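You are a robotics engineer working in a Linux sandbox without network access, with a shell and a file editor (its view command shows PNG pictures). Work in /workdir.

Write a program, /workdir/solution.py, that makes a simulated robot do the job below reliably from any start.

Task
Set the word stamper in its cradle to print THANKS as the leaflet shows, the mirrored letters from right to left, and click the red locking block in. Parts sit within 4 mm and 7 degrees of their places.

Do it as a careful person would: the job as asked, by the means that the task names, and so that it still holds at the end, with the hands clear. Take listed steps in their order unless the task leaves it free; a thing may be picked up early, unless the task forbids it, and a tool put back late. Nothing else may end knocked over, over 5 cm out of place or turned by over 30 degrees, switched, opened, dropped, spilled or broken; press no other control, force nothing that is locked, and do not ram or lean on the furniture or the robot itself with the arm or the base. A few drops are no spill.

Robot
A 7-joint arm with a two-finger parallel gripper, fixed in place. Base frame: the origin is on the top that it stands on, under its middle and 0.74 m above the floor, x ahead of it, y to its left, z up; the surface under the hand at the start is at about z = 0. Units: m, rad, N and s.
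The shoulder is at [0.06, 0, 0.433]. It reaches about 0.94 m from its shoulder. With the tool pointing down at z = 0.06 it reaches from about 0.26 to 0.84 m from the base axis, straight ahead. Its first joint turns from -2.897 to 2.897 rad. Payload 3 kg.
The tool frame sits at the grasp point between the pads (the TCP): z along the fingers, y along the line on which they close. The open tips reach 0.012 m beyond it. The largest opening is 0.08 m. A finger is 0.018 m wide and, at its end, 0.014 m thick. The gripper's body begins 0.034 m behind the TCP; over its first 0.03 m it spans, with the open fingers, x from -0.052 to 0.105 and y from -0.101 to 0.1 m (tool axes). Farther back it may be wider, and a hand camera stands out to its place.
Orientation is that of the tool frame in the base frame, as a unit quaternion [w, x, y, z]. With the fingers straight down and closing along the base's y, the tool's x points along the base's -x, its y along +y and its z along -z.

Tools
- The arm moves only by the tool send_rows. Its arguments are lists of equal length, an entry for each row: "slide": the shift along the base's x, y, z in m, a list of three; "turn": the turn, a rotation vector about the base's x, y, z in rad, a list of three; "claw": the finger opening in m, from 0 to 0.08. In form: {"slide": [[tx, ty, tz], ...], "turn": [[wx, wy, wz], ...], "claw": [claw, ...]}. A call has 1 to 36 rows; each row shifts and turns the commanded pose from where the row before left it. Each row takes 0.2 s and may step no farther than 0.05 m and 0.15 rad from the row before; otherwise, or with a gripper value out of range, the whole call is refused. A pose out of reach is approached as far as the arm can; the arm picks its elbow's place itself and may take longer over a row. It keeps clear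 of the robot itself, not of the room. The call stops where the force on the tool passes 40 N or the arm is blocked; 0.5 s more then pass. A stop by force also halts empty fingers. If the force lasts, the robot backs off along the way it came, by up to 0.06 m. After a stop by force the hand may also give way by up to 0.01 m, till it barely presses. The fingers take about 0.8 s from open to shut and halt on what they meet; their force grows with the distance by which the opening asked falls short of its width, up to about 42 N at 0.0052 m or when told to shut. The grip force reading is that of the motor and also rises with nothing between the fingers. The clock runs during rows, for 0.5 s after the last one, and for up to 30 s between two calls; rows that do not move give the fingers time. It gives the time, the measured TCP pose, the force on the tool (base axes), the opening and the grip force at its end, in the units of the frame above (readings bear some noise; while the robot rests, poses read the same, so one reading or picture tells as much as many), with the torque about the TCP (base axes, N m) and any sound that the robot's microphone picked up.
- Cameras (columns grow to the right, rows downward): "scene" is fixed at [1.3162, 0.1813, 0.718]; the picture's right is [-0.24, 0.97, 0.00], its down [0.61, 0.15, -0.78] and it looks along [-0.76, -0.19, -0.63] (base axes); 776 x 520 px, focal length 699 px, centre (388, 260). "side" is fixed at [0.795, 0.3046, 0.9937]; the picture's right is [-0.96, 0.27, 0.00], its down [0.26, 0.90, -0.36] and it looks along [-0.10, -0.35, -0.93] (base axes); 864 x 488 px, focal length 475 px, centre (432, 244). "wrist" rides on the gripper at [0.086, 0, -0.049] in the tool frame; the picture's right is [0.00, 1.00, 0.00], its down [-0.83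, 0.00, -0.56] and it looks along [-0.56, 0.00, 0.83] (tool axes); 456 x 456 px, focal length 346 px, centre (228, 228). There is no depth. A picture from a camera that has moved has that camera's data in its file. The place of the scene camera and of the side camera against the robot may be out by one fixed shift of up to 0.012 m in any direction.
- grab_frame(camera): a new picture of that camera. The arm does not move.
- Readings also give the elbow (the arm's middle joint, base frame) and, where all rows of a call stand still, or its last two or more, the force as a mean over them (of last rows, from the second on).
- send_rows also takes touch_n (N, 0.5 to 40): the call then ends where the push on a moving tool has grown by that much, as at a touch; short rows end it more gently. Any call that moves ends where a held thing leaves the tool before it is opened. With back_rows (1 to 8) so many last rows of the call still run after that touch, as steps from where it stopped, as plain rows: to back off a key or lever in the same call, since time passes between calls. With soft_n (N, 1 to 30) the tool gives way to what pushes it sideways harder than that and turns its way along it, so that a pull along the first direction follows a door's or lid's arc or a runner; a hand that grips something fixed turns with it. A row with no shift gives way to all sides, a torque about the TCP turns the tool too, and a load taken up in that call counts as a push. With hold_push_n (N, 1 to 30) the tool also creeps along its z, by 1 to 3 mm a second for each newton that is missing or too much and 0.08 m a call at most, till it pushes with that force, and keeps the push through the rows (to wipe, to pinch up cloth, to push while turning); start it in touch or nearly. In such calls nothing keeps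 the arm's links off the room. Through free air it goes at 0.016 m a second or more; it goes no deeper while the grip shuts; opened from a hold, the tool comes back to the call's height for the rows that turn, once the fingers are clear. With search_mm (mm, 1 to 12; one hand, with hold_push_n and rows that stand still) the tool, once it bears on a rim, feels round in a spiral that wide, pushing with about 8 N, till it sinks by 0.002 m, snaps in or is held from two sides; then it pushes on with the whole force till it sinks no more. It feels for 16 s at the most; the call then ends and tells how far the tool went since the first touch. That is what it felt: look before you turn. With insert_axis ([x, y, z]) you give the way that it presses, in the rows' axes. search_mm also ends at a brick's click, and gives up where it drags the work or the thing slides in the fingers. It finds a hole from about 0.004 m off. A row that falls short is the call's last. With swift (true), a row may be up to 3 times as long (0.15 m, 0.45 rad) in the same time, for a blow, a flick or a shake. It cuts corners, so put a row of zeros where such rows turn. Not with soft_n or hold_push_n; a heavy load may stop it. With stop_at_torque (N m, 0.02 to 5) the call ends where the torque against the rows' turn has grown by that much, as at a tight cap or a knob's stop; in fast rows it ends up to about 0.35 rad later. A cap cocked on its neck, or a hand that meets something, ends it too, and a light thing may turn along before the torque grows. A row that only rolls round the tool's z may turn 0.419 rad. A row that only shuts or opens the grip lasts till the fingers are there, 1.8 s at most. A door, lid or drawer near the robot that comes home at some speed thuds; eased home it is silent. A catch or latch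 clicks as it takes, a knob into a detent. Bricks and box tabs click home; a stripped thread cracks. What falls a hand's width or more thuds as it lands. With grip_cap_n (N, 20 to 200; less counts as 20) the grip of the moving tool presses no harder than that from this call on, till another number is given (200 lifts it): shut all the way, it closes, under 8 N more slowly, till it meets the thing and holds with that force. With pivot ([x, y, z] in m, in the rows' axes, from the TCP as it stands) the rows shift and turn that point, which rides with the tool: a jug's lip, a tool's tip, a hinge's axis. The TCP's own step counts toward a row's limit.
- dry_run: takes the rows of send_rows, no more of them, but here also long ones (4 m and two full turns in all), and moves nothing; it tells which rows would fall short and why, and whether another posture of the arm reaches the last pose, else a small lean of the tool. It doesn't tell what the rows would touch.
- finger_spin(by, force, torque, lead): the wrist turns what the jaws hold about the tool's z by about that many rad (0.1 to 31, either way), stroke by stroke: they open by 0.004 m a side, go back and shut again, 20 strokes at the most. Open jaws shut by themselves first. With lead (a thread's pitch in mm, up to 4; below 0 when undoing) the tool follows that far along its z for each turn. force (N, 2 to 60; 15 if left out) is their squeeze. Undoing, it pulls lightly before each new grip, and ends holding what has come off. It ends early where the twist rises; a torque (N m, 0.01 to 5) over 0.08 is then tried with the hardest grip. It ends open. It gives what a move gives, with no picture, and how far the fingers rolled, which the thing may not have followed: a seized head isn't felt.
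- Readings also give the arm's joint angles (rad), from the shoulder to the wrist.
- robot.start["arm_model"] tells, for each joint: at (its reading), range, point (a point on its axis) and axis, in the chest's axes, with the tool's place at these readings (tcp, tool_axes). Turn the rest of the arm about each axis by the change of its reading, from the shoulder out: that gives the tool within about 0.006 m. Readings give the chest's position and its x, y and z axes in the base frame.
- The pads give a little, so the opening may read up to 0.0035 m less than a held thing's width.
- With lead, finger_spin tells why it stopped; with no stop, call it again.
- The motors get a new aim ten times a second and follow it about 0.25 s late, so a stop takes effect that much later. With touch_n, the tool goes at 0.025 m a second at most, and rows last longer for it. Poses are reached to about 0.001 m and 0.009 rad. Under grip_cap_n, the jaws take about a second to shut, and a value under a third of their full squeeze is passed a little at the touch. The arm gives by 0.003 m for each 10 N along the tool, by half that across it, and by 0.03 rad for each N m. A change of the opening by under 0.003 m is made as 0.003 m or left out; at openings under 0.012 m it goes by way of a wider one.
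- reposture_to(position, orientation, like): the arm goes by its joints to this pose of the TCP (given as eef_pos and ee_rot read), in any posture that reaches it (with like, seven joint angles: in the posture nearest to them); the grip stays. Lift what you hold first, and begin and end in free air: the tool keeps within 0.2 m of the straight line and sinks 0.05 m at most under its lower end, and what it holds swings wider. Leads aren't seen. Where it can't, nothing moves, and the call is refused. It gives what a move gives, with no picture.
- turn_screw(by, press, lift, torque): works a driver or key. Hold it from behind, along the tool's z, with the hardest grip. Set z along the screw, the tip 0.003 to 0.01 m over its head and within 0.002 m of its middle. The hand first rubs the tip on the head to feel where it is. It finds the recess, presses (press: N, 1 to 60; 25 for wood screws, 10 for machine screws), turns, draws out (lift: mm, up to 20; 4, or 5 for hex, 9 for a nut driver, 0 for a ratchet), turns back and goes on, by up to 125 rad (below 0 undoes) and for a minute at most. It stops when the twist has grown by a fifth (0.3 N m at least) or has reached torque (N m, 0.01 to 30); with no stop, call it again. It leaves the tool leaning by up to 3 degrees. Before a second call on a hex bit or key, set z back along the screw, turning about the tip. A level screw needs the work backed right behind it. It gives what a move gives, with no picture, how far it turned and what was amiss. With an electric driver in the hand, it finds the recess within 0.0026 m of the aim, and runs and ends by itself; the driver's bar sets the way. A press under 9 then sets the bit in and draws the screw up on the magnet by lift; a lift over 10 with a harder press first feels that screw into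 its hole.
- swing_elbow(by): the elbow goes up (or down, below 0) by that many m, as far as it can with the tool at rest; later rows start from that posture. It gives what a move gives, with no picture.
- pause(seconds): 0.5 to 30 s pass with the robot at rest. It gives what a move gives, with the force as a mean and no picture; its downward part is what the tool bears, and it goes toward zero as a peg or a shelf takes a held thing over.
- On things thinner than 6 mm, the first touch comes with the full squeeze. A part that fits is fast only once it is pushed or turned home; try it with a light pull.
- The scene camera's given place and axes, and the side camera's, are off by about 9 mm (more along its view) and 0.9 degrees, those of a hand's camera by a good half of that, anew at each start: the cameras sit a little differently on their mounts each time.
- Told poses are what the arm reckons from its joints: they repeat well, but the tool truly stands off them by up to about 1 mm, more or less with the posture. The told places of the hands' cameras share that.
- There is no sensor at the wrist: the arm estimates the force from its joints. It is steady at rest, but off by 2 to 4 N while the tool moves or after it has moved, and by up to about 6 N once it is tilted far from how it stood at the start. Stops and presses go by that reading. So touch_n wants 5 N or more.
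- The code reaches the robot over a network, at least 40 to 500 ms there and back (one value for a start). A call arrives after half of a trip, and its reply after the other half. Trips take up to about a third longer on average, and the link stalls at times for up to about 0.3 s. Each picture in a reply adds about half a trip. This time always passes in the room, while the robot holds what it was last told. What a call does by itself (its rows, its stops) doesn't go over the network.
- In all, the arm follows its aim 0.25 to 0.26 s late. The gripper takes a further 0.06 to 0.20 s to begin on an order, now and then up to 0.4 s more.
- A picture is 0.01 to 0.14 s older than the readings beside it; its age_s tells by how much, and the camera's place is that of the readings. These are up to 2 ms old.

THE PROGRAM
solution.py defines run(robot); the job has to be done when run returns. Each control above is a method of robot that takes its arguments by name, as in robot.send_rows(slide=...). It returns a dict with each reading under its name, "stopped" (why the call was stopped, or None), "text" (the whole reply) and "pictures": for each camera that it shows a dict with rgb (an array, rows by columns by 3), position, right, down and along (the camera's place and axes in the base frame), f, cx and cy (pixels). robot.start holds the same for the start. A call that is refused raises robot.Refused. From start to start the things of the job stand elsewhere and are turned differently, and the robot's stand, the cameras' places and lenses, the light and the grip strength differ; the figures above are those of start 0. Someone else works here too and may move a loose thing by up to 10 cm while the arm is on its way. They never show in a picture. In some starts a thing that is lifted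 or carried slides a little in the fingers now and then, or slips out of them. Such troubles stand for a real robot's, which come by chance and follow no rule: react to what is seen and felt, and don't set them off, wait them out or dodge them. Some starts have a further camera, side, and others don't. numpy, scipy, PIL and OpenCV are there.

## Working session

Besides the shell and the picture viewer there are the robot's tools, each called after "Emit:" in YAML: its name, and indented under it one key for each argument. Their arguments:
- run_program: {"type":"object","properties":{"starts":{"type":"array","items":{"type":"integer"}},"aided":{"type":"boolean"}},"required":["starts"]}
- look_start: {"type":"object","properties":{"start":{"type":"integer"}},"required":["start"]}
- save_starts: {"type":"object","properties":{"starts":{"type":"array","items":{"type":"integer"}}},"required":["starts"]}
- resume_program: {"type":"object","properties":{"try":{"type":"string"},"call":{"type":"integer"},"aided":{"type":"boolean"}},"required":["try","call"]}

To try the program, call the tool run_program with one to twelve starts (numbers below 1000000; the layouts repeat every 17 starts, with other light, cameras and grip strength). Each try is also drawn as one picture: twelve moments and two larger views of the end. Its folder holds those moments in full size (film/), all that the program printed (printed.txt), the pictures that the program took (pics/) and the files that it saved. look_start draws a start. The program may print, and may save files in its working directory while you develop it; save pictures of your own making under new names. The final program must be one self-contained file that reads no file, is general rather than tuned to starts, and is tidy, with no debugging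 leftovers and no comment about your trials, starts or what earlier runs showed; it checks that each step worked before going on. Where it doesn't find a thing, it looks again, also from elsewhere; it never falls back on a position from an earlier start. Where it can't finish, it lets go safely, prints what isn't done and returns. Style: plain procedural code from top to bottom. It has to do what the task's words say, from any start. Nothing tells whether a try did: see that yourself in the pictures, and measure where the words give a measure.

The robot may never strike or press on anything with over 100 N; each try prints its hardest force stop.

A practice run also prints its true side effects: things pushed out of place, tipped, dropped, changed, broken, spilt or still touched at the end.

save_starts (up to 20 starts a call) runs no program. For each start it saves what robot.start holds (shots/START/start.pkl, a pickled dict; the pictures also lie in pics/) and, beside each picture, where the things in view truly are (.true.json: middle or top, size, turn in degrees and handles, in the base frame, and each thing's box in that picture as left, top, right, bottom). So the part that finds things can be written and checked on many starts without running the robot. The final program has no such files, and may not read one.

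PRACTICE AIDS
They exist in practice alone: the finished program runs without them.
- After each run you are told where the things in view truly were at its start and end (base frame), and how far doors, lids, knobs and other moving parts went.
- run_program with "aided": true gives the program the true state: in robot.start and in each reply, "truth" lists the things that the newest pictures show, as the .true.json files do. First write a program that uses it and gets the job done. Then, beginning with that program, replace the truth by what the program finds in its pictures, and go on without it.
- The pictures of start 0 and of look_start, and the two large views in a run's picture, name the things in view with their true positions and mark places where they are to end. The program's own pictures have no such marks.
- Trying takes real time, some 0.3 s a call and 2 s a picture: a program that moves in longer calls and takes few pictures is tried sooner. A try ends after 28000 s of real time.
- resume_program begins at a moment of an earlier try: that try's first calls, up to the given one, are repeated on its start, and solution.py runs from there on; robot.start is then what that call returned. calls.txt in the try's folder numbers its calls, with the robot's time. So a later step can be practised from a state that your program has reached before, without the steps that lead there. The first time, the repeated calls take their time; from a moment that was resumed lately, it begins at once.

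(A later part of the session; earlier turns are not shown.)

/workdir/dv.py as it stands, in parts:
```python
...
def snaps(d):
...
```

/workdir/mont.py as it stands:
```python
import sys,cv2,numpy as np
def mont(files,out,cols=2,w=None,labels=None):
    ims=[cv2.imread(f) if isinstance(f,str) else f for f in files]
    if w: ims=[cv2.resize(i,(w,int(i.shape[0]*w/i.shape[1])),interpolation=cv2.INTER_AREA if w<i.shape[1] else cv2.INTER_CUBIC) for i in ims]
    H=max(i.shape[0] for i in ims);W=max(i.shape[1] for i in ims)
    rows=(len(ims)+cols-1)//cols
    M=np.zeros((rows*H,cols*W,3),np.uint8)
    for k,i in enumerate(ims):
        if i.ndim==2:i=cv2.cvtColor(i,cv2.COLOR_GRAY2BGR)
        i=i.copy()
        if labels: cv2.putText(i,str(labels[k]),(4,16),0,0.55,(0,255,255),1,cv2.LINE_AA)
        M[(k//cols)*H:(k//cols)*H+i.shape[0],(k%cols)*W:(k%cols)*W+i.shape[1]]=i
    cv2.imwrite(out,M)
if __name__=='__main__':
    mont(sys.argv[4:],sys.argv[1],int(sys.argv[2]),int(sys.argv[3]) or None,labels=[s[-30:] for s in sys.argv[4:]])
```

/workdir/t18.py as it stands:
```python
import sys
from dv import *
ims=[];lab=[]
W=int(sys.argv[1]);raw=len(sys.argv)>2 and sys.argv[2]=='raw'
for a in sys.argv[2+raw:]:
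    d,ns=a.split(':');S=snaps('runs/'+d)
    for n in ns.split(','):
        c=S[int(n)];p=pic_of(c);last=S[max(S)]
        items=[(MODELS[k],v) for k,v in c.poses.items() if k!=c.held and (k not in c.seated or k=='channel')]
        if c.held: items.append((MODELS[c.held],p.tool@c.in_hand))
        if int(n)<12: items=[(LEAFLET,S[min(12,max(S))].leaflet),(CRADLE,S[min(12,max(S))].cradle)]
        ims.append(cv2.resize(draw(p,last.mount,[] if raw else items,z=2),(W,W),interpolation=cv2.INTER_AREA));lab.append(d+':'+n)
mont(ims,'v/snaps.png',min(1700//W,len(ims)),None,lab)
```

```bash
cd /workdir; for d in runs/020*; do echo == $d; grep -v -e "elbow" -e "\->" -e "  line" $d/log.txt | cut -c1-200 | head -70; done
```

```text
== runs/020_start18
[3] leaflet 0.91
[11] mount [-3.4 -0.3 -8.2  0.   0.3 -0.1] cradle [ 456.4  322.2    0.5    0.1   -0.2 -135. ] 11 0.1856793461485768
[11] leaflet 0.87
[11] plan channel  [ 0.8   0.75  0.04  0.   -0.   -0.37] 0.046799999999999994 False
[13] track channel 0.7 [ 0.6 -0.1  0.  -0.  -0.   0. ]
[13] track channel 0.71 [ 0.2  0.   0.   0.   0.  -0. ]
[13] grip channel 0.0328 33.8 [0.5, -1.5, 1.4] [-0.   0.8 -0.1  0.1 -0.1 -0.1]
[14] learn channel [np.float64(0.79), np.float64(0.79)] [0.238]
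[14] FORCED channel [66.8 10.5 39.7  3.7  1.6 45.9]
[14] DROP channel [ 413.4  267.4  151.6 -126.1  124.5   -4.6] 75.6 0.0 
[14] LOST channel
[19] fallen channel 1606 [0.    0.    0.    0.    0.    0.456] (array([383.6, 249.7,  10.3, -51.1, -74.5,  90.4]), array([ 0.004, -0.981,  0.194]))
[20] search channel [0.416 0.267 0.001] {'H', 'S', 'N', 'lock', 'T'} [array([0.363, 0.204, 0.013]), array([0.25 , 0.224, 0.013]), array([0.387, 0.214, 0.013])]
[25] fallen channel 5553 [0.758 0.922 1.014 1.285 1.286 1.286] (array([396.1, 218.9,  10.5,  68. , -46.7, -57.4]), array([-0.   ,  0.979,  0.203]))
[25] plan channel  [0.59 0.38 0.02 0.04 0.2  1.35] 0.052 [0.98 0.59 0.02 0.18 0.   0.  ]
[26] track channel 0.62 [-0.4 -0.1  0.4  0.  -0.2 -0. ]
[27] track channel 0.61 [-0.4  0.   0.  -0.   0.   0. ]
[27] track channel 0.61 [ 0.3  0.  -0.   0.  -0.  -0. ]
[27] grip channel 0.044 34.1 [0.4, -1.0, 1.4] [-0.3  0.2  0.6  0.1  0.  -0.2]
[28] learn channel [np.float64(0.56), np.float64(0.56)] [0.483]
[29] hold channel 0.74 [-0.1  0.   0.1 -0.   0.   0. ]
[29]    slid? 0.74 [-0.1  0.   0.1 -0.   0.1  0. ]
[29] short stopped in row 6: the force on the tool changed by as much as was aske [-0.6 -0.  -1.6 -0.1 -0.1 -0. ] [0.1, -1.8, -2.1] [1.014, 0.906, -0.031, 1.874, 0.531, 0.412, -0.48]
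[29] plan channel  [ 1.02  0.67  0.02 -0.9   0.04  1.53] 0.0259 [1.11 0.6  0.05 0.06 0.48 3.01]
[30] track channel 0.69 [ 0.8  0.2 -0.8 -0.  -0.2 -0. ]
[31] track channel 0.73 [-0.3  0.1 -0.4  0.   0.2  0. ]
[31] track channel 0.7 [ 0.2 -0.   0.2 -0.  -0.1 -0. ]
[31] grip channel 0.0118 33.9 [-0.1, 0.2, 2.2] [-0.1  0.8 -0.1  0.2 -0.1  0.1]
[32] learn channel [np.float64(0.52), np.float64(0.52)] [0.596]
[33] hold channel 0.76 [-0.1 -0.2  0.1 -0.   0.1 -0. ]
[33]    slid? 0.78 [-0.4 -0.2  0.5 -0.   0.6 -0. ]
[33] plan channel  [0.98 0.59 0.04 0.   0.   1.57] 0.046799999999999994 False
[35] track channel 0.75 [ 0.  -0.2  0.  -0.   0.   0. ]
[35] track channel 0.73 [-0.1  0.1  0.   0.   0.1 -0. ]
[35] grip channel 0.0328 34.4 [-0.8, -1.3, 2.0] [ 0.   0.3 -0.3 -0.2 -0.1 -0. ]
[36] learn channel [np.float64(0.87), np.float64(0.87)] [0.181]
[36] FORCED channel [  5.6  48.5  32.8 -13.    0.6  -5.1]
[36] DROP channel [ 492.3  276.8  144.7   59.5 -164.3  -18.7] 251.7 0.0 
[36] LOST channel
[41] fallen channel 3178 [0.743 0.764 0.764 1.04  1.041 1.041] (array([ 521.5,  274.1,   10. ,  -18.6,  102.4, -126.7]), array([-0.   , -0.978,  0.21 ]))
[41] plan channel  [ 0.5   0.53  0.02 -0.21  0.03 -0.14] 0.052 [ 0.98  0.59  0.02 -0.18  0.   -0.  ]
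[42] track channel 0.8 [ 0.1 -0.1 -0.2  0.  -0.1  0. ]
[43] track channel 0.71 [-0.7 -0.1 -0.2  0.   0.1 -0. ]
[43] track channel 0.74 [ 0.3  0.   0.1  0.  -0.1  0. ]
[43] grip channel 0.0442 34.2 [-0.6, -0.4, 2.8] [ 0.2 -0.4  0.  -0.1 -0.1 -0. ]
[44] learn channel [np.float64(0.66), np.float64(0.66)] [-0.021]
[45] hold channel 0.88 [-0.1  0.   0.2 -0.  -0.  -0. ]
[45] plan channel  [ 0.94  0.67  0.02  0.9   0.04 -1.53] 0.0259 [1.03 0.51 0.05 0.49 0.   1.58]
[46] track channel 0.74 [ 1.2  0.  -0.  -0.   0.  -0. ]
[47] track channel 0.73 [ 0.1  0.1  0.8  0.  -0.1  0. ]
[47] track channel 0.65 [ 0.  -0.  -0.1  0.  -0.1  0. ]
[47] grip channel 0.0118 34.2 [-0.1, -2.1, 0.1] [-0.4  0.6 -0.1  0.1  0.1 -0.1]
[48] learn channel [np.float64(0.71), np.float64(0.71)] [-0.015]
[48] DROP channel [ 364.2  474.    90.1  116.6 -115.6  -51.4] 345.3 0.0 stopped in row 26: the held thing left the tool; the command
[48] LOST channel
[49] search channel [0.405 0.475 0.026] set() [array([0.417, 0.452, 0.013]), array([0.655, 0.455, 0.013]), array([0.422, 0.426, 0.013])]
[54] fallen channel 4881 [0.924 1.007 1.044 1.332 1.332 1.332] (array([422.6, 417.6,  10.6, -78.6,  -4. ,   5. ]), array([-0.001, -0.98 ,  0.197]))
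[54] plan channel  [ 1.02  0.54  0.02 -0.54  0.7   0.66] 0.0259 [0.98 0.51 0.05 0.49 0.   1.58]
[55] track channel 0.76 [ 0.1 -0.1 -0.5  0.  -0.2  0. ]
[56] track channel 0.76 [ 0.1  0.1  0.4  0.  -0.   0. ]
[56] track channel 0.74 [-0.1 -0.  -0.1  0.   0.1 -0. ]
[56] grip channel 0.0118 34.3 [-0.2, 1.4, 1.4] [ 0.2 -0.1 -0.3  0.1  0.2  0.3]
[57] learn channel [np.float64(0.65), np.float64(0.65)] [0.07]
[58] hold channel 0.71 [ 0.2  0.1 -0.  -0.1  0.1  0.1]
[58]    slid? 0.72 [-0.2  0.1  0.3 -0.1  0.8  0.1]
[58] plan channel  [ 0.98  0.59  0.04  0.   -0.    3.14] 0.046799999999999994 False
[60] track channel 0.66 [ 0.2 -0.1  0.  -0.   0.   0. ]
[60] track channel 0.69 [-0.1  0.   0.  -0.   0.  -0. ]
[60] grip channel 0.0328 34.0 [-0.3, -1.0, 1.1] [ 0.2  0.4  0.4 -0.1  0.2 -0.4]
[61] learn channel [np.float64(0.83), np.float64(0.83)] [0.293]
== runs/020_start3
[3] leaflet 0.75
[11] mount [ 1.7  2.3  6.1  0.3 -0.1  0.2] cradle [600.   54.7  -0.    0.1   0.3 180. ] 11 0.2374219647974261
[11] leaflet 0.95
[11] plan channel  [ 0.24  0.73  0.04  0.    0.   -0.28] 0.046799999999999994 False
[13] track channel 0.8 [ 0.1 -0.   0.   0.   0.   0. ]
[13] track channel 0.79 [-0.  0.  0.  0.  0.  0.]
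[13] grip channel 0.0327 44.0 [1.2, -1.3, 1.9] [-0.3 -0.5  0.3 -0.  -0.   0. ]
[14] learn channel [np.float64(0.95), np.float64(0.95)] [-0.051]
[14] FORCED channel [ -9.7   5.1  31.7   6.9  -1.7 -28.4]
[14] DROP channel [ 612.7   54.3  143.1  -43.7 -172.5   11.2] 79.5 0.0 
[14] LOST channel
[19] fallen channel 11007 [0.532 0.782 0.783 1.095 1.407 1.407] (array([609.3,  47.9,  30.4,   0.3,   1. , 151. ]), array([0.001, 0.014, 1.   ]))
[19] plan channel  [ 0.09  0.55  0.07 -0.01  0.01 -0.59] 0.046799999999999994 [ 0.35  0.62  0.04 -0.   -0.   -0.  ]
[20] track channel 0.75 [-0.2 -0.  -0.  -0.  -0.   0.1]
[21] track channel 0.79 [-0.1  0.1  0.  -0.   0.  -0. ]
[21] track channel 0.77 [ 0. -0. -0. -0. -0.  0.]
[21] grip channel 0.0327 43.5 [1.7, -0.5, 2.4] [-0.3  0.4 -0.3  0.1  0.   0. ]
[22] learn channel [np.float64(0.88), np.float64(0.88)] [-0.044]
[23] hold channel 0.75 [-0.   0.   0.1  0.   0.  -0. ]
[23]    slid? 0.76 [ 0.   0.1  0.1  0.   0.  -0. ]
[23] plan channel  [ 0.35  0.62  0.04 -0.    0.    0.  ] 0.046799999999999994 False
[25] track channel 0.84 [-0.1  0.3  0.   0.   0.  -0. ]
[25] track channel 0.77 [ 0.  -0.1  0.   0.   0.   0. ]
[25] grip channel 0.0327 44.1 [0.3, 0.5, 4.0] [-0.1  0.2 -0.4  0.3  0.3  0. ]
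[26] learn channel [np.float64(0.89), np.float64(0.89)] [-0.041]
[26] DROP channel [ 652.5   79.4   92.7  -32.5 -176.6    2. ] 172.3 0.0 stopped in row 9: the held thing left the tool; the commande
[26] LOST channel
[31] fallen channel 4547 [0.    0.744 0.744 0.942 1.043 1.044] (array([659.9, 127.8,  10.1,   3.6, 112.6, 137.2]), array([0.004, 0.981, 0.195]))
[31] plan channel  [ 0.24  0.62  0.02  0.19 -0.06 -0.3 ] 0.052 [ 0.35  0.62  0.02  0.18 -0.    0.  ]
[32] track channel 0.67 [-0.3  0.  -0.1  0.  -0.2 -0. ]
[33] track channel 0.7 [-0.2  0.  -0.3  0.   0.1  0. ]
[33] track channel 0.65 [ 0.1 -0.   0.1  0.   0.   0. ]
[33] grip channel 0.0441 43.7 [0.6, -1.6, 2.2] [ 0.3  0.3  0.2  0.   0.1 -0. ]
[34] learn channel [np.float64(0.56), np.float64(0.56)] [0.221]
[35] hold channel 0.94 [-0.   0.  -0.1 -0.1 -0.1 -0. ]
[35] plan channel  [ 0.39  0.7   0.02 -0.9   0.03  1.54] 0.0259 [0.47 0.63 0.05 0.06 0.49 3.02]
[36] track channel 0.7 [ 1.5  0.2 -1.1 -0.   0.1  0. ]
[37] track channel 0.66 [ 0.3 -0.1  0.4 -0.  -0.1 -0. ]
[37] track channel 0.66 [-0.2  0.  -0.2 -0.   0.   0. ]
[37] grip channel 0.0118 44.1 [-0.2, -0.8, 0.9] [ 0.6  0.2 -0.1  0.3  0.1  0.1]
[38] learn channel [np.float64(0.64), np.float64(0.64)] [0.122]
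[39] hold channel 0.75 [-0.  -0.2  0.3  0.1  0.  -0.1]
[39]    slid? 0.77 [-0.4 -0.2  0.6  0.1  0.6 -0.1]
[39] plan channel  [0.35 0.62 0.04 0.   0.   1.57] 0.046799999999999994 False
[41] track channel 0.78 [-0.7 -0.1 -0.  -0.  -0.   0.2]
[41] track channel 0.73 [ 0.   0.  -0.  -0.  -0.  -0.1]
[41] grip channel 0.0327 43.9 [0.5, -1.8, 2.5] [-0.1  0.5 -0.3 -0.1  0.2  0.1]
[42] learn channel [np.float64(0.84), np.float64(0.84)] [-0.08]
[42] FORCED channel [ 18.5  30.4  38.6 -12.9   1.2 -10.5]
[42] DROP channel [579.6  16.2 150.8  16.3 177.1  19.3] 303.2 0.0 
[42] LOST channel
[47] fallen channel 15263 [0.776 1.074 1.08  1.451 1.452 1.453] (array([ 595.2,   -4.7,    0.1,    0.1,   -0.8, -170.3]), array([-0.001,  0.009,  1.   ]))
[47] plan channel  [-0.02  0.51  0.04 -0.01 -0.    0.19] 0.040799999999999996 False
[49] track channel 0.76 [-0.3 -0.1  0.   0.  -0.  -0. ]
[49] track channel 0.76 [ 0.1  0.   0.   0.  -0.   0. ]
[49] grip channel 0.0327 43.8 [1.4, -2.3, 2.8] [-0.3  0.4  0.   0.1 -0.  -0.2]
[50] learn channel [np.float64(0.89), np.float64(0.89)] [0.009]
[51] hold channel 0.94 [-0.1 -0.   0.1 -0.   0.   0. ]
[51] seat cradle 0.77 [-0.3  0.2 -0.   0.  -0.  -0. ]
[52] hold channel 0.91 [-0.1 -0.   0.  -0.  -0.   0. ]
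[52] seat cradle 0.58 [-0.2  0.  -0.  -0.   0.  -0.1]
[52] down True [ 0.8 -0.2  1.2 -0.1 -0.1 -0.1] [1.5, 0.2, 0.1]
[52] home True [ 0.6 -0.4  0.1 -0.1  0.1 -0.1] [0.1, -2.2, 0.5]
[53] seat cradle 0.85 [ 0.5 -0.7  0.   0.  -0.  -0.1]
[53] seat channel 0.76 True [ 0.6  0.  -0.4  0.1 -0.1  0. ]
[53]    seated channel True [ 0.7  0.3 -0.2 -0.   0.  -0. ]
[53] END 399.6
== runs/020_start5
[3] leaflet 0.55
[11] mount [-0.1  2.4  3.6  0.3  0.3 -0.8] cradle [ 526.1  393.6   -0.6    0.2   -0.2 -134.9] 11 0.31413490954020173
[11] leaflet 0.94
[11] plan channel  [ 0.86  0.81  0.04 -0.17 -0.31  2.64] 0.046799999999999994 False
[13] track channel 0.59 [-0.8 -0.2 -0.   0.  -0.   0.1]
[13] track channel 0.6 [ 0.7  0.1 -0.   0.  -0.  -0. ]
[13] grip channel 0.0328 40.8 [-0.3, -2.3, 3.0] [-0.2  0.   0.1 -0.2 -0.   0.2]
[14] learn channel [np.float64(0.65), np.float64(0.65)] [0.132]
[14] FORCED channel [19.8 25.7 35.9  3.  -0.1 -2.1]
[14] DROP channel [ 540.1  373.   146.9   59.  -150.6   14.5] 75.7 0.0 
[14] LOST channel
[19] fallen channel 3440 [0.705 0.705 0.9   1.203 1.204 1.204] (array([ 556. ,  334.3,    8.8,  -29.5,   93.9, -116.6]), array([-0.005, -0.977,  0.214]))
[19] plan channel  [ 0.56  0.6   0.02 -0.01 -0.    0.05] 0.053949258103736075 [ 0.95  0.59  0.02  0.03  0.01 -0.  ]
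[20] track channel 0.65 [-0.2 -0.  -0.1 -0.  -0.3  0.1]
[21] track channel 0.72 [-0.   0.   0.1  0.   0.2 -0. ]
[21] track channel 0.66 [-0.  -0.  -0.  -0.  -0.1  0. ]
[21] grip channel 0.0349 41.0 [-1.8, 1.1, 4.7] [ 0.2  0.9 -1.7  0.2 -0.1  0.1]
[21] NO GRIP True False 0.0349
[21] LOST channel
[26] fallen channel 3426 [0.709 0.939 0.942 1.202 1.215 1.216] (array([ 557.7,  331.3,    8.7,  -29.8,   94. , -116.3]), array([-0.004, -0.977,  0.211]))
[26] plan channel  [ 0.55  0.6   0.02 -0.   -0.    0.06] 0.059949258103736074 [ 0.95  0.59  0.02  0.03  0.   -0.  ]
[27] track channel 0.66 [-0.5 -0.  -0.1 -0.  -0.   0. ]
[28] track channel 0.72 [-0.   0.   0.2  0.  -0.1  0. ]
[28] track channel 0.67 [-0.  -0.  -0.1 -0.   0.  -0. ]
[28] grip channel 0.0349 40.9 [-0.4, 2.2, 3.7] [-0.1 -0.2 -1.7 -0.   0.  -0.2]
[28] NO GRIP True False 0.0349
[28] LOST channel
[33] fallen channel 3425 [0.92  0.937 0.938 1.19  1.227 1.228] (array([ 559.6,  328.5,    8.7,  -30. ,   93.9, -116. ]), array([-0.004, -0.978,  0.21 ]))
[33] plan channel  [ 0.55  0.6   0.02 -0.   -0.    0.07] 0.059949258103736074 [ 0.95  0.59  0.02  0.03  0.   -0.  ]
[34] track channel 0.69 [-0.3 -0.  -0.1 -0.  -0.1  0. ]
[35] track channel 0.67 [-0.2  0.   0.3  0.   0.   0. ]
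[35] track channel 0.68 [ 0.  -0.1 -0.2 -0.   0.   0. ]
[35] grip channel 0.0355 40.5 [-0.9, -1.5, 4.0] [ 0.1  0.3 -0.9 -0.1  0.1  0.1]
[35] NO GRIP True False 0.0355
[35] LOST channel
[40] fallen channel 3330 [0.71  0.914 0.964 0.964 1.159 1.213] (array([ 562. ,  325.3,    8.9,  -29.8,   93.9, -116.2]), array([-0.004, -0.977,  0.212]))
[40] plan channel  [ 0.54  0.6   0.02 -0.   -0.    0.08] 0.053949258103736075 [ 0.95  0.59  0.02  0.03  0.   -0.  ]
[41] track channel 0.68 [-0.2  0.   0.  -0.  -0.2  0. ]
[42] track channel 0.73 [-0.3  0.   0.2  0.   0.1 -0. ]
[42] track channel 0.68 [ 0.1 -0.  -0.1 -0.  -0.1  0. ]
[42] grip channel 0.0351 39.6 [-1.7, 0.3, 5.0] [-0.1  0.1 -1.6  0.   0.1  0.2]
[42] NO GRIP True False 0.0351
[42] LOST channel
[47] fallen channel 2879 [0.723 0.926 0.938 0.938 1.223 1.224] (array([ 564.6,  321.7,    8.7,  -29.8,   93.7, -116.3]), array([-0.004, -0.977,  0.214]))
[47] plan channel  [ 0.53  0.6   0.02 -0.01 -0.    0.09] 0.053949258103736075 [ 0.95  0.59  0.02  0.03  0.   -0.  ]
[48] track channel 0.68 [-0.2 -0.  -0.3 -0.  -0.2  0. ]
[49] track channel 0.68 [-0.4  0.   0.1  0.   0.1 -0. ]
[49] track channel 0.67 [ 0.2 -0.  -0.1 -0.  -0.   0. ]
[49] grip channel 0.0349 39.4 [-1.8, -0.9, 6.6] [ 0.1  0.2 -1.5  0.3  0.2  0. ]
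[49] NO GRIP True False 0.0349
[49] LOST channel
[54] fallen channel 2371 [0.737 0.878 0.958 0.967 1.24  1.24 ] (array([ 566.5,  319. ,    8.8,  -29.9,   93.8, -116.3]), array([-0.002, -0.977,  0.212]))
[54] plan channel  [ 0.53  0.6   0.02 -0.   -0.    0.09] 0.053949258103736075 [ 0.95  0.59  0.02  0.03  0.   -0.  ]
[55] track channel 0.71 [-0.1 -0.  -0.2 -0.  -0.2  0.1]
[56] track channel 0.7 [-0.3  0.   0.2  0.   0.1 -0. ]
[56] track channel 0.69 [ 0.1 -0.  -0.1 -0.  -0.1  0. ]
[56] grip channel 0.0353 40.2 [-0.4, -1.6, 5.5] [-0.4 -0.2 -1.   0.2  0.  -0.2]
[56] NO GRIP True False 0.0353
[56] LOST channel
[61] fallen channel 1704 [0.    0.754 0.754 0.908 1.227 1.227] (array([ 569.3,  315.1,    8.6,  -30.1,   93.6, -116. ]), array([-0.004, -0.977,  0.212]))
[61] plan channel  [ 0.52  0.6   0.02 -0.   -0.    0.11] 0.053949258103736075 [ 0.95  0.59  0.02  0.03  0.   -0.  ]
[62] track channel 0.69 [-0.  -0.  -0.2 -0.  -0.2  0. ]
[63] track channel 0.66 [-0.5 -0.   0.   0.   0.1 -0. ]
[63] track channel 0.68 [ 0.2 -0.  -0.  -0.   0.   0. ]
[63] grip channel 0.0353 41.2 [1.4, -1.3, 5.3] [-0.1 -0.1 -0.6  0.2 -0.1  0. ]
[63] NO GRIP True False 0.0353
[63] LOST channel
[68] fallen channel 1181 [0.    0.    0.464 0.728 0.996 1.198] (array([ 571.9,  311.5,    8.4,  -30. ,   93.3, -116.1]), array([-0.005, -0.976,  0.216]))
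[68] plan channel  [ 0.51  0.6   0.02 -0.01 -0.    0.11] 0.053949258103736075 [ 0.95  0.59  0.02  0.03  0.   -0.  ]
[69] track channel 0.65 [-0.3 -0.1 -0.5 -0.  -0.2  0. ]
```

```bash
cd /workdir; for d in runs/020_start18 runs/020_start5; do echo == $d; grep -v -e "elbow" -e "\->" -e "  line" -e track -e learn -e hold -e slid $d/log.txt | cut -c1-190 | awk 'NR>32' | head -48; done; python t18.py 560 020_start5:15,16,17,21,22,23
```

```text
== runs/020_start18
[58] plan channel  [ 0.98  0.59  0.04  0.   -0.    3.14] 0.046799999999999994 False
[60] grip channel 0.0328 34.0 [-0.3, -1.0, 1.1] [ 0.2  0.4  0.4 -0.1  0.2 -0.4]
[61] FORCED channel [-48.6  -1.8  32.9 -10.9   0.9  -9.4]
[61] DROP channel [ 493.9  351.3  144.2   54.2 -167.7  -15.6] 448.1 0.0 
[61] LOST channel
[66] fallen channel 2191 [0. 0. 0. 0. 0. 0.] (array([ 448.2,  429.9,  -26.3,    6.1,   -8.6, -145.9]), array([-0.044,  0.13 ,  0.991]))
[67] search channel [0.49  0.358 0.002] {'lock', 'A'} [array([0.437, 0.428, 0.013]), array([0.669, 0.45 , 0.013]), array([0.471, 0.136, 0.013]), array([0.498, 0.178, 0.013]), array([0.438, 0
[68] plan channel  [ 0.85  0.57  0.04 -0.    0.   -0.14] 0.046799999999999994 False
[69] LOST channel
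[74] fallen channel 2185 [0. 0. 0. 0. 0. 0.] (array([ 450.2,  429.8,  -27.6,    4.1,  -11.6, -145.3]), array([-0.006,  0.161,  0.987]))
[75] search channel [ 0.434  0.429 -0.   ] {'channel'} [array([0.574, 0.314, 0.013]), array([0.341, 0.622, 0.013])]
[75] plan channel  [ 0.85  0.57  0.04 -0.    0.   -0.14] 0.046799999999999994 False
[76] LOST channel
[81] fallen channel 2201 [0. 0. 0. 0. 0. 0.] (array([ 449. ,  429.1,  -26.2,    6.9,  -10.8, -145.9]), array([-0.045,  0.161,  0.986]))
[82] search channel [0.434 0.429 0.   ] {'channel'} [array([0.575, 0.313, 0.013]), array([0.343, 0.624, 0.013])]
[82] plan channel  [ 0.85  0.57  0.04 -0.    0.   -0.14] 0.046799999999999994 False
[83] LOST channel
[88] fallen channel 2163 [0. 0. 0. 0. 0. 0.] (array([ 448.5,  429.7,  -26.4,    6.2,   -8.9, -145.7]), array([-0.043,  0.135,  0.99 ]))
[89] search channel [0.434 0.429 0.   ] {'channel'} [array([0.574, 0.314, 0.013]), array([0.338, 0.621, 0.013])]
[89] plan channel  [ 0.85  0.57  0.04 -0.    0.   -0.14] 0.046799999999999994 False
[90] LOST channel
[95] fallen channel 2183 [0. 0. 0. 0. 0. 0.] (array([ 448.3,  429. ,  -26. ,    6.7,   -9.7, -145.9]), array([-0.047,  0.147,  0.988]))
[96] search channel [0.434 0.429 0.   ] {'channel'} [array([0.574, 0.314, 0.013]), array([0.342, 0.623, 0.013])]
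[96] plan channel  [ 0.85  0.57  0.04 -0.    0.   -0.14] 0.046799999999999994 False
[97] LOST channel
[102] fallen channel 2213 [0. 0. 0. 0. 0. 0.] (array([ 450.1,  429.9,  -27.7,    4.1,  -11.9, -145.3]), array([-0.006,  0.165,  0.986]))
[103] search channel [0.434 0.429 0.   ] {'channel'} [array([0.574, 0.314, 0.013]), array([0.339, 0.621, 0.013])]
[103] plan channel  [ 0.85  0.57  0.04 -0.    0.   -0.14] 0.046799999999999994 False
[104] LOST channel
[109] fallen channel 2214 [0. 0. 0. 0. 0. 0.] (array([ 450. ,  429.4,  -27.1,    4. ,  -12.4, -145. ]), array([-0.002,  0.171,  0.985]))
[110] search channel [0.434 0.429 0.   ] {'channel'} [array([0.573, 0.314, 0.013])]
[110] plan channel  [ 0.85  0.57  0.04 -0.    0.   -0.14] 0.046799999999999994 False
[111] LOST channel
[116] fallen channel 2187 [0. 0. 0. 0. 0. 0.] (array([ 447.8,  430.3,  -26.3,    6. ,   -8.1, -145.7]), array([-0.044,  0.124,  0.991]))
[117] search channel [0.434 0.429 0.   ] {'channel'} [array([0.574, 0.313, 0.013]), array([0.341, 0.622, 0.013])]
[117] plan channel  [ 0.85  0.57  0.04 -0.    0.   -0.14] 0.046799999999999994 False
[118] LOST channel
[123] fallen channel 2219 [0. 0. 0. 0. 0. 0.] (array([ 451.8,  426.7,  -25.8,    6.2,  -18.6, -144.9]), array([-0.007,  0.254,  0.967]))
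[124] search channel [0.434 0.429 0.   ] {'channel'} [array([0.575, 0.313, 0.013]), array([0.341, 0.622, 0.013])]
[124] plan channel  [ 0.85  0.57  0.04 -0.    0.   -0.14] 0.046799999999999994 False
[125] LOST channel
[130] fallen channel 2196 [0. 0. 0. 0. 0. 0.] (array([ 450.1,  429.3,  -26.9,    4.3,  -12.6, -145.1]), array([-0.005,  0.175,  0.985]))
[131] search channel [0.434 0.429 0.   ] {'channel'} [array([0.574, 0.314, 0.013]), array([0.341, 0.622, 0.013])]
[131] plan channel  [ 0.85  0.57  0.04 -0.    0.   -0.14] 0.046799999999999994 False
[132] LOST channel
[137] fallen channel 2178 [0. 0. 0. 0. 0. 0.] (array([ 448.4,  429.4,  -26. ,    6.8,   -9.6, -146.1]), array([-0.049,  0.145,  0.988]))
[138] search channel [0.434 0.429 0.   ] {'channel'} [array([0.574, 0.314, 0.013]), array([0.341, 0.623, 0.013])]
[138] plan channel  [ 0.85  0.57  0.04 -0.    0.   -0.14] 0.046799999999999994 False
== runs/020_start5
[49] LOST channel
[54] fallen channel 2371 [0.737 0.878 0.958 0.967 1.24  1.24 ] (array([ 566.5,  319. ,    8.8,  -29.9,   93.8, -116.3]), array([-0.002, -0.977,  0.212]))
[54] plan channel  [ 0.53  0.6   0.02 -0.   -0.    0.09] 0.053949258103736075 [ 0.95  0.59  0.02  0.03  0.   -0.  ]
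[56] grip channel 0.0353 40.2 [-0.4, -1.6, 5.5] [-0.4 -0.2 -1.   0.2  0.  -0.2]
[56] NO GRIP True False 0.0353
[56] LOST channel
[61] fallen channel 1704 [0.    0.754 0.754 0.908 1.227 1.227] (array([ 569.3,  315.1,    8.6,  -30.1,   93.6, -116. ]), array([-0.004, -0.977,  0.212]))
[61] plan channel  [ 0.52  0.6   0.02 -0.   -0.    0.11] 0.053949258103736075 [ 0.95  0.59  0.02  0.03  0.   -0.  ]
[63] grip channel 0.0353 41.2 [1.4, -1.3, 5.3] [-0.1 -0.1 -0.6  0.2 -0.1  0. ]
[63] NO GRIP True False 0.0353
[63] LOST channel
[68] fallen channel 1181 [0.    0.    0.464 0.728 0.996 1.198] (array([ 571.9,  311.5,    8.4,  -30. ,   93.3, -116.1]), array([-0.005, -0.976,  0.216]))
[68] plan channel  [ 0.51  0.6   0.02 -0.01 -0.    0.11] 0.053949258103736075 [ 0.95  0.59  0.02  0.03  0.   -0.  ]
[70] grip channel 0.0349 40.2 [0.5, -0.1, 3.8] [-1.1 -0.2 -1.6  0.2 -0.  -0.1]
[70] NO GRIP True False 0.0349
[70] LOST channel
[75] fallen channel 606 [0.    0.    0.457 0.76  0.775 1.171] (array([ 574.5,  308.1,    8.3,  -30.3,   93.6, -115.9]), array([-0.002, -0.978,  0.211]))
[75] plan channel  [ 0.51  0.6   0.02 -0.   -0.    0.12] 0.053949258103736075 [ 0.95  0.59  0.02  0.03  0.   -0.  ]
[77] grip channel 0.0347 38.3 [0.4, 0.2, 4.1] [-0.2  0.4 -1.3  0.4 -0.1  0.1]
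[77] NO GRIP True False 0.0347
[77] LOST channel
[82] fallen channel 530 [0.    0.    0.    0.736 0.74  1.124] (array([ 576.6,  306.1,    8.1,  -30.3,   93.5, -116.2]), array([-0.   , -0.977,  0.214]))
[82] plan channel  [ 0.5   0.6   0.02 -0.01 -0.    0.13] 0.053949258103736075 [ 0.95  0.59  0.02  0.03  0.   -0.  ]
[84] grip channel 0.0353 41.2 [-0.8, -1.1, 3.0] [-0.6  0.2 -0.9  0.1  0.  -0.1]
[84] NO GRIP True False 0.0353
[84] LOST channel
[85] search channel [0.577 0.307 0.008] {'A', 'H', 'T', 'S', 'K', 'lock'} [array([0.601, 0.277, 0.013]), array([0.583, 0.295, 0.013])]
[90] fallen channel 4803 [0.982 0.983 1.182 1.182 1.182 1.185] (array([ 578. ,  303.8,    9.3,  -30.5,   94.1, -115.5]), array([-0.003, -0.979,  0.203]))
[90] plan channel  [ 0.5   0.6   0.02 -0.2  -0.03  0.13] 0.048999999999999995 [ 0.95  0.59  0.02 -0.18  0.   -0.  ]
[92] grip channel 0.0439 41.1 [0.6, -0.4, 1.6] [-0.6 -0.6 -0.6 -0.2 -0.4 -0.1]
[94] plan channel  [ 0.91  0.67  0.02  0.9   0.04 -1.53] 0.0259 [1.   0.51 0.05 0.49 0.   1.58]
[96] grip channel 0.0117 40.8 [1.8, -0.1, 2.4] [ 0.6  0.6  0.1 -0.1  0.1  0.1]
[98] plan channel  [ 1.    0.59  0.04  0.   -0.    3.14] 0.046799999999999994 False
[100] grip channel 0.0328 40.8 [-0.6, -0.6, 3.1] [-0.3 -0.1 -0.3 -0.1 -0.1 -0.1]
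[101] DROP channel [377.7 497.2  60.1 157.8  86.6  -0.2] 867.1 0.0 stopped in row 4: the held thing left the tool; the commande
[101] LOST channel
[102] search channel [0.378 0.497 0.   ] {'channel'} [array([0.432, 0.266, 0.013])]
[102] plan channel  [1.   0.59 0.04 0.   0.   3.11] 0.046799999999999994 False
[104] grip channel 0.0328 41.2 [2.1, 1.3, 2.9] [ 0.   0.2  0.6 -0.2  0.3  0. ]
[105] DROP channel [ 424.3  490.9   90.1 -176.9  -28.1    0.9] 904.9 0.0 stopped in row 9: the held thing left the tool; the commande
[105] LOST channel
[106] search channel [0.424 0.491 0.001] {'channel'} []
[106] plan channel  [0.95 0.62 0.04 0.   0.   2.67] 0.046799999999999994 False
[108] grip channel 0.0326 41.5 [1.5, -1.4, 2.0] [ 0.3 -0.3 -0.2 -0.1  0.1 -0. ]
[109] DROP channel [ 529.4  462.2   90.4 -133.7  120.    -2.7] 939.8 0.0 stopped in row 22: the held thing left the tool; the command
[109] LOST channel
[114] fallen channel 2924 [0.    0.545 0.547 0.855 0.879 0.88 ] (array([490.2, 465.2,   8.9,  59.5, -62. , -76.7]), array([-0.004,  0.978,  0.207]))
[114] plan channel  [ 0.95  0.67  0.02 -0.73 -0.47  2.14] 0.0259 [1.08 0.6  0.05 0.06 0.48 3.01]
```

View /workdir/v/snaps.png

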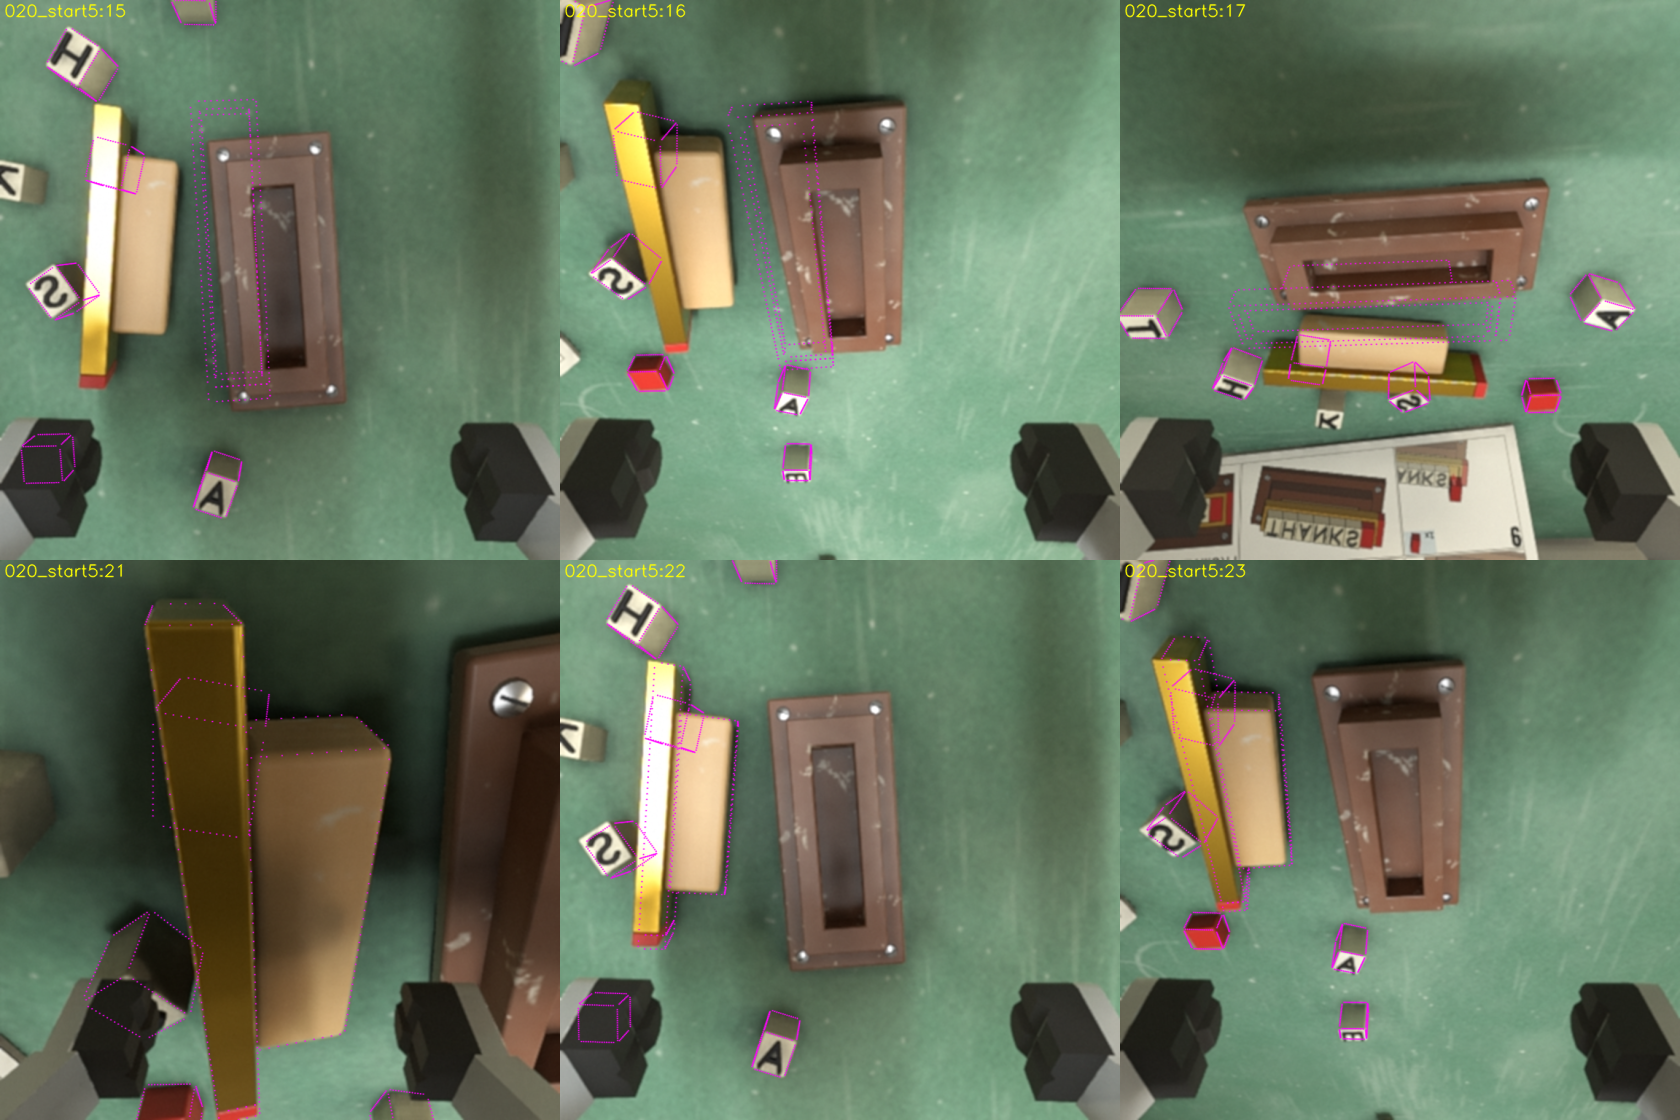

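```bash
cd /workdir; python t18.py 420 020_start18:62,63,64,65,66,67,68,69,70,71,75,76; python - <<'E'
from dv import *
S=snaps('runs/020_start18')
for n in (62,68,69): print([t for t in S[n].truth if 'channel' in t['name']])
E
```

```text
[]
[]
[]
```

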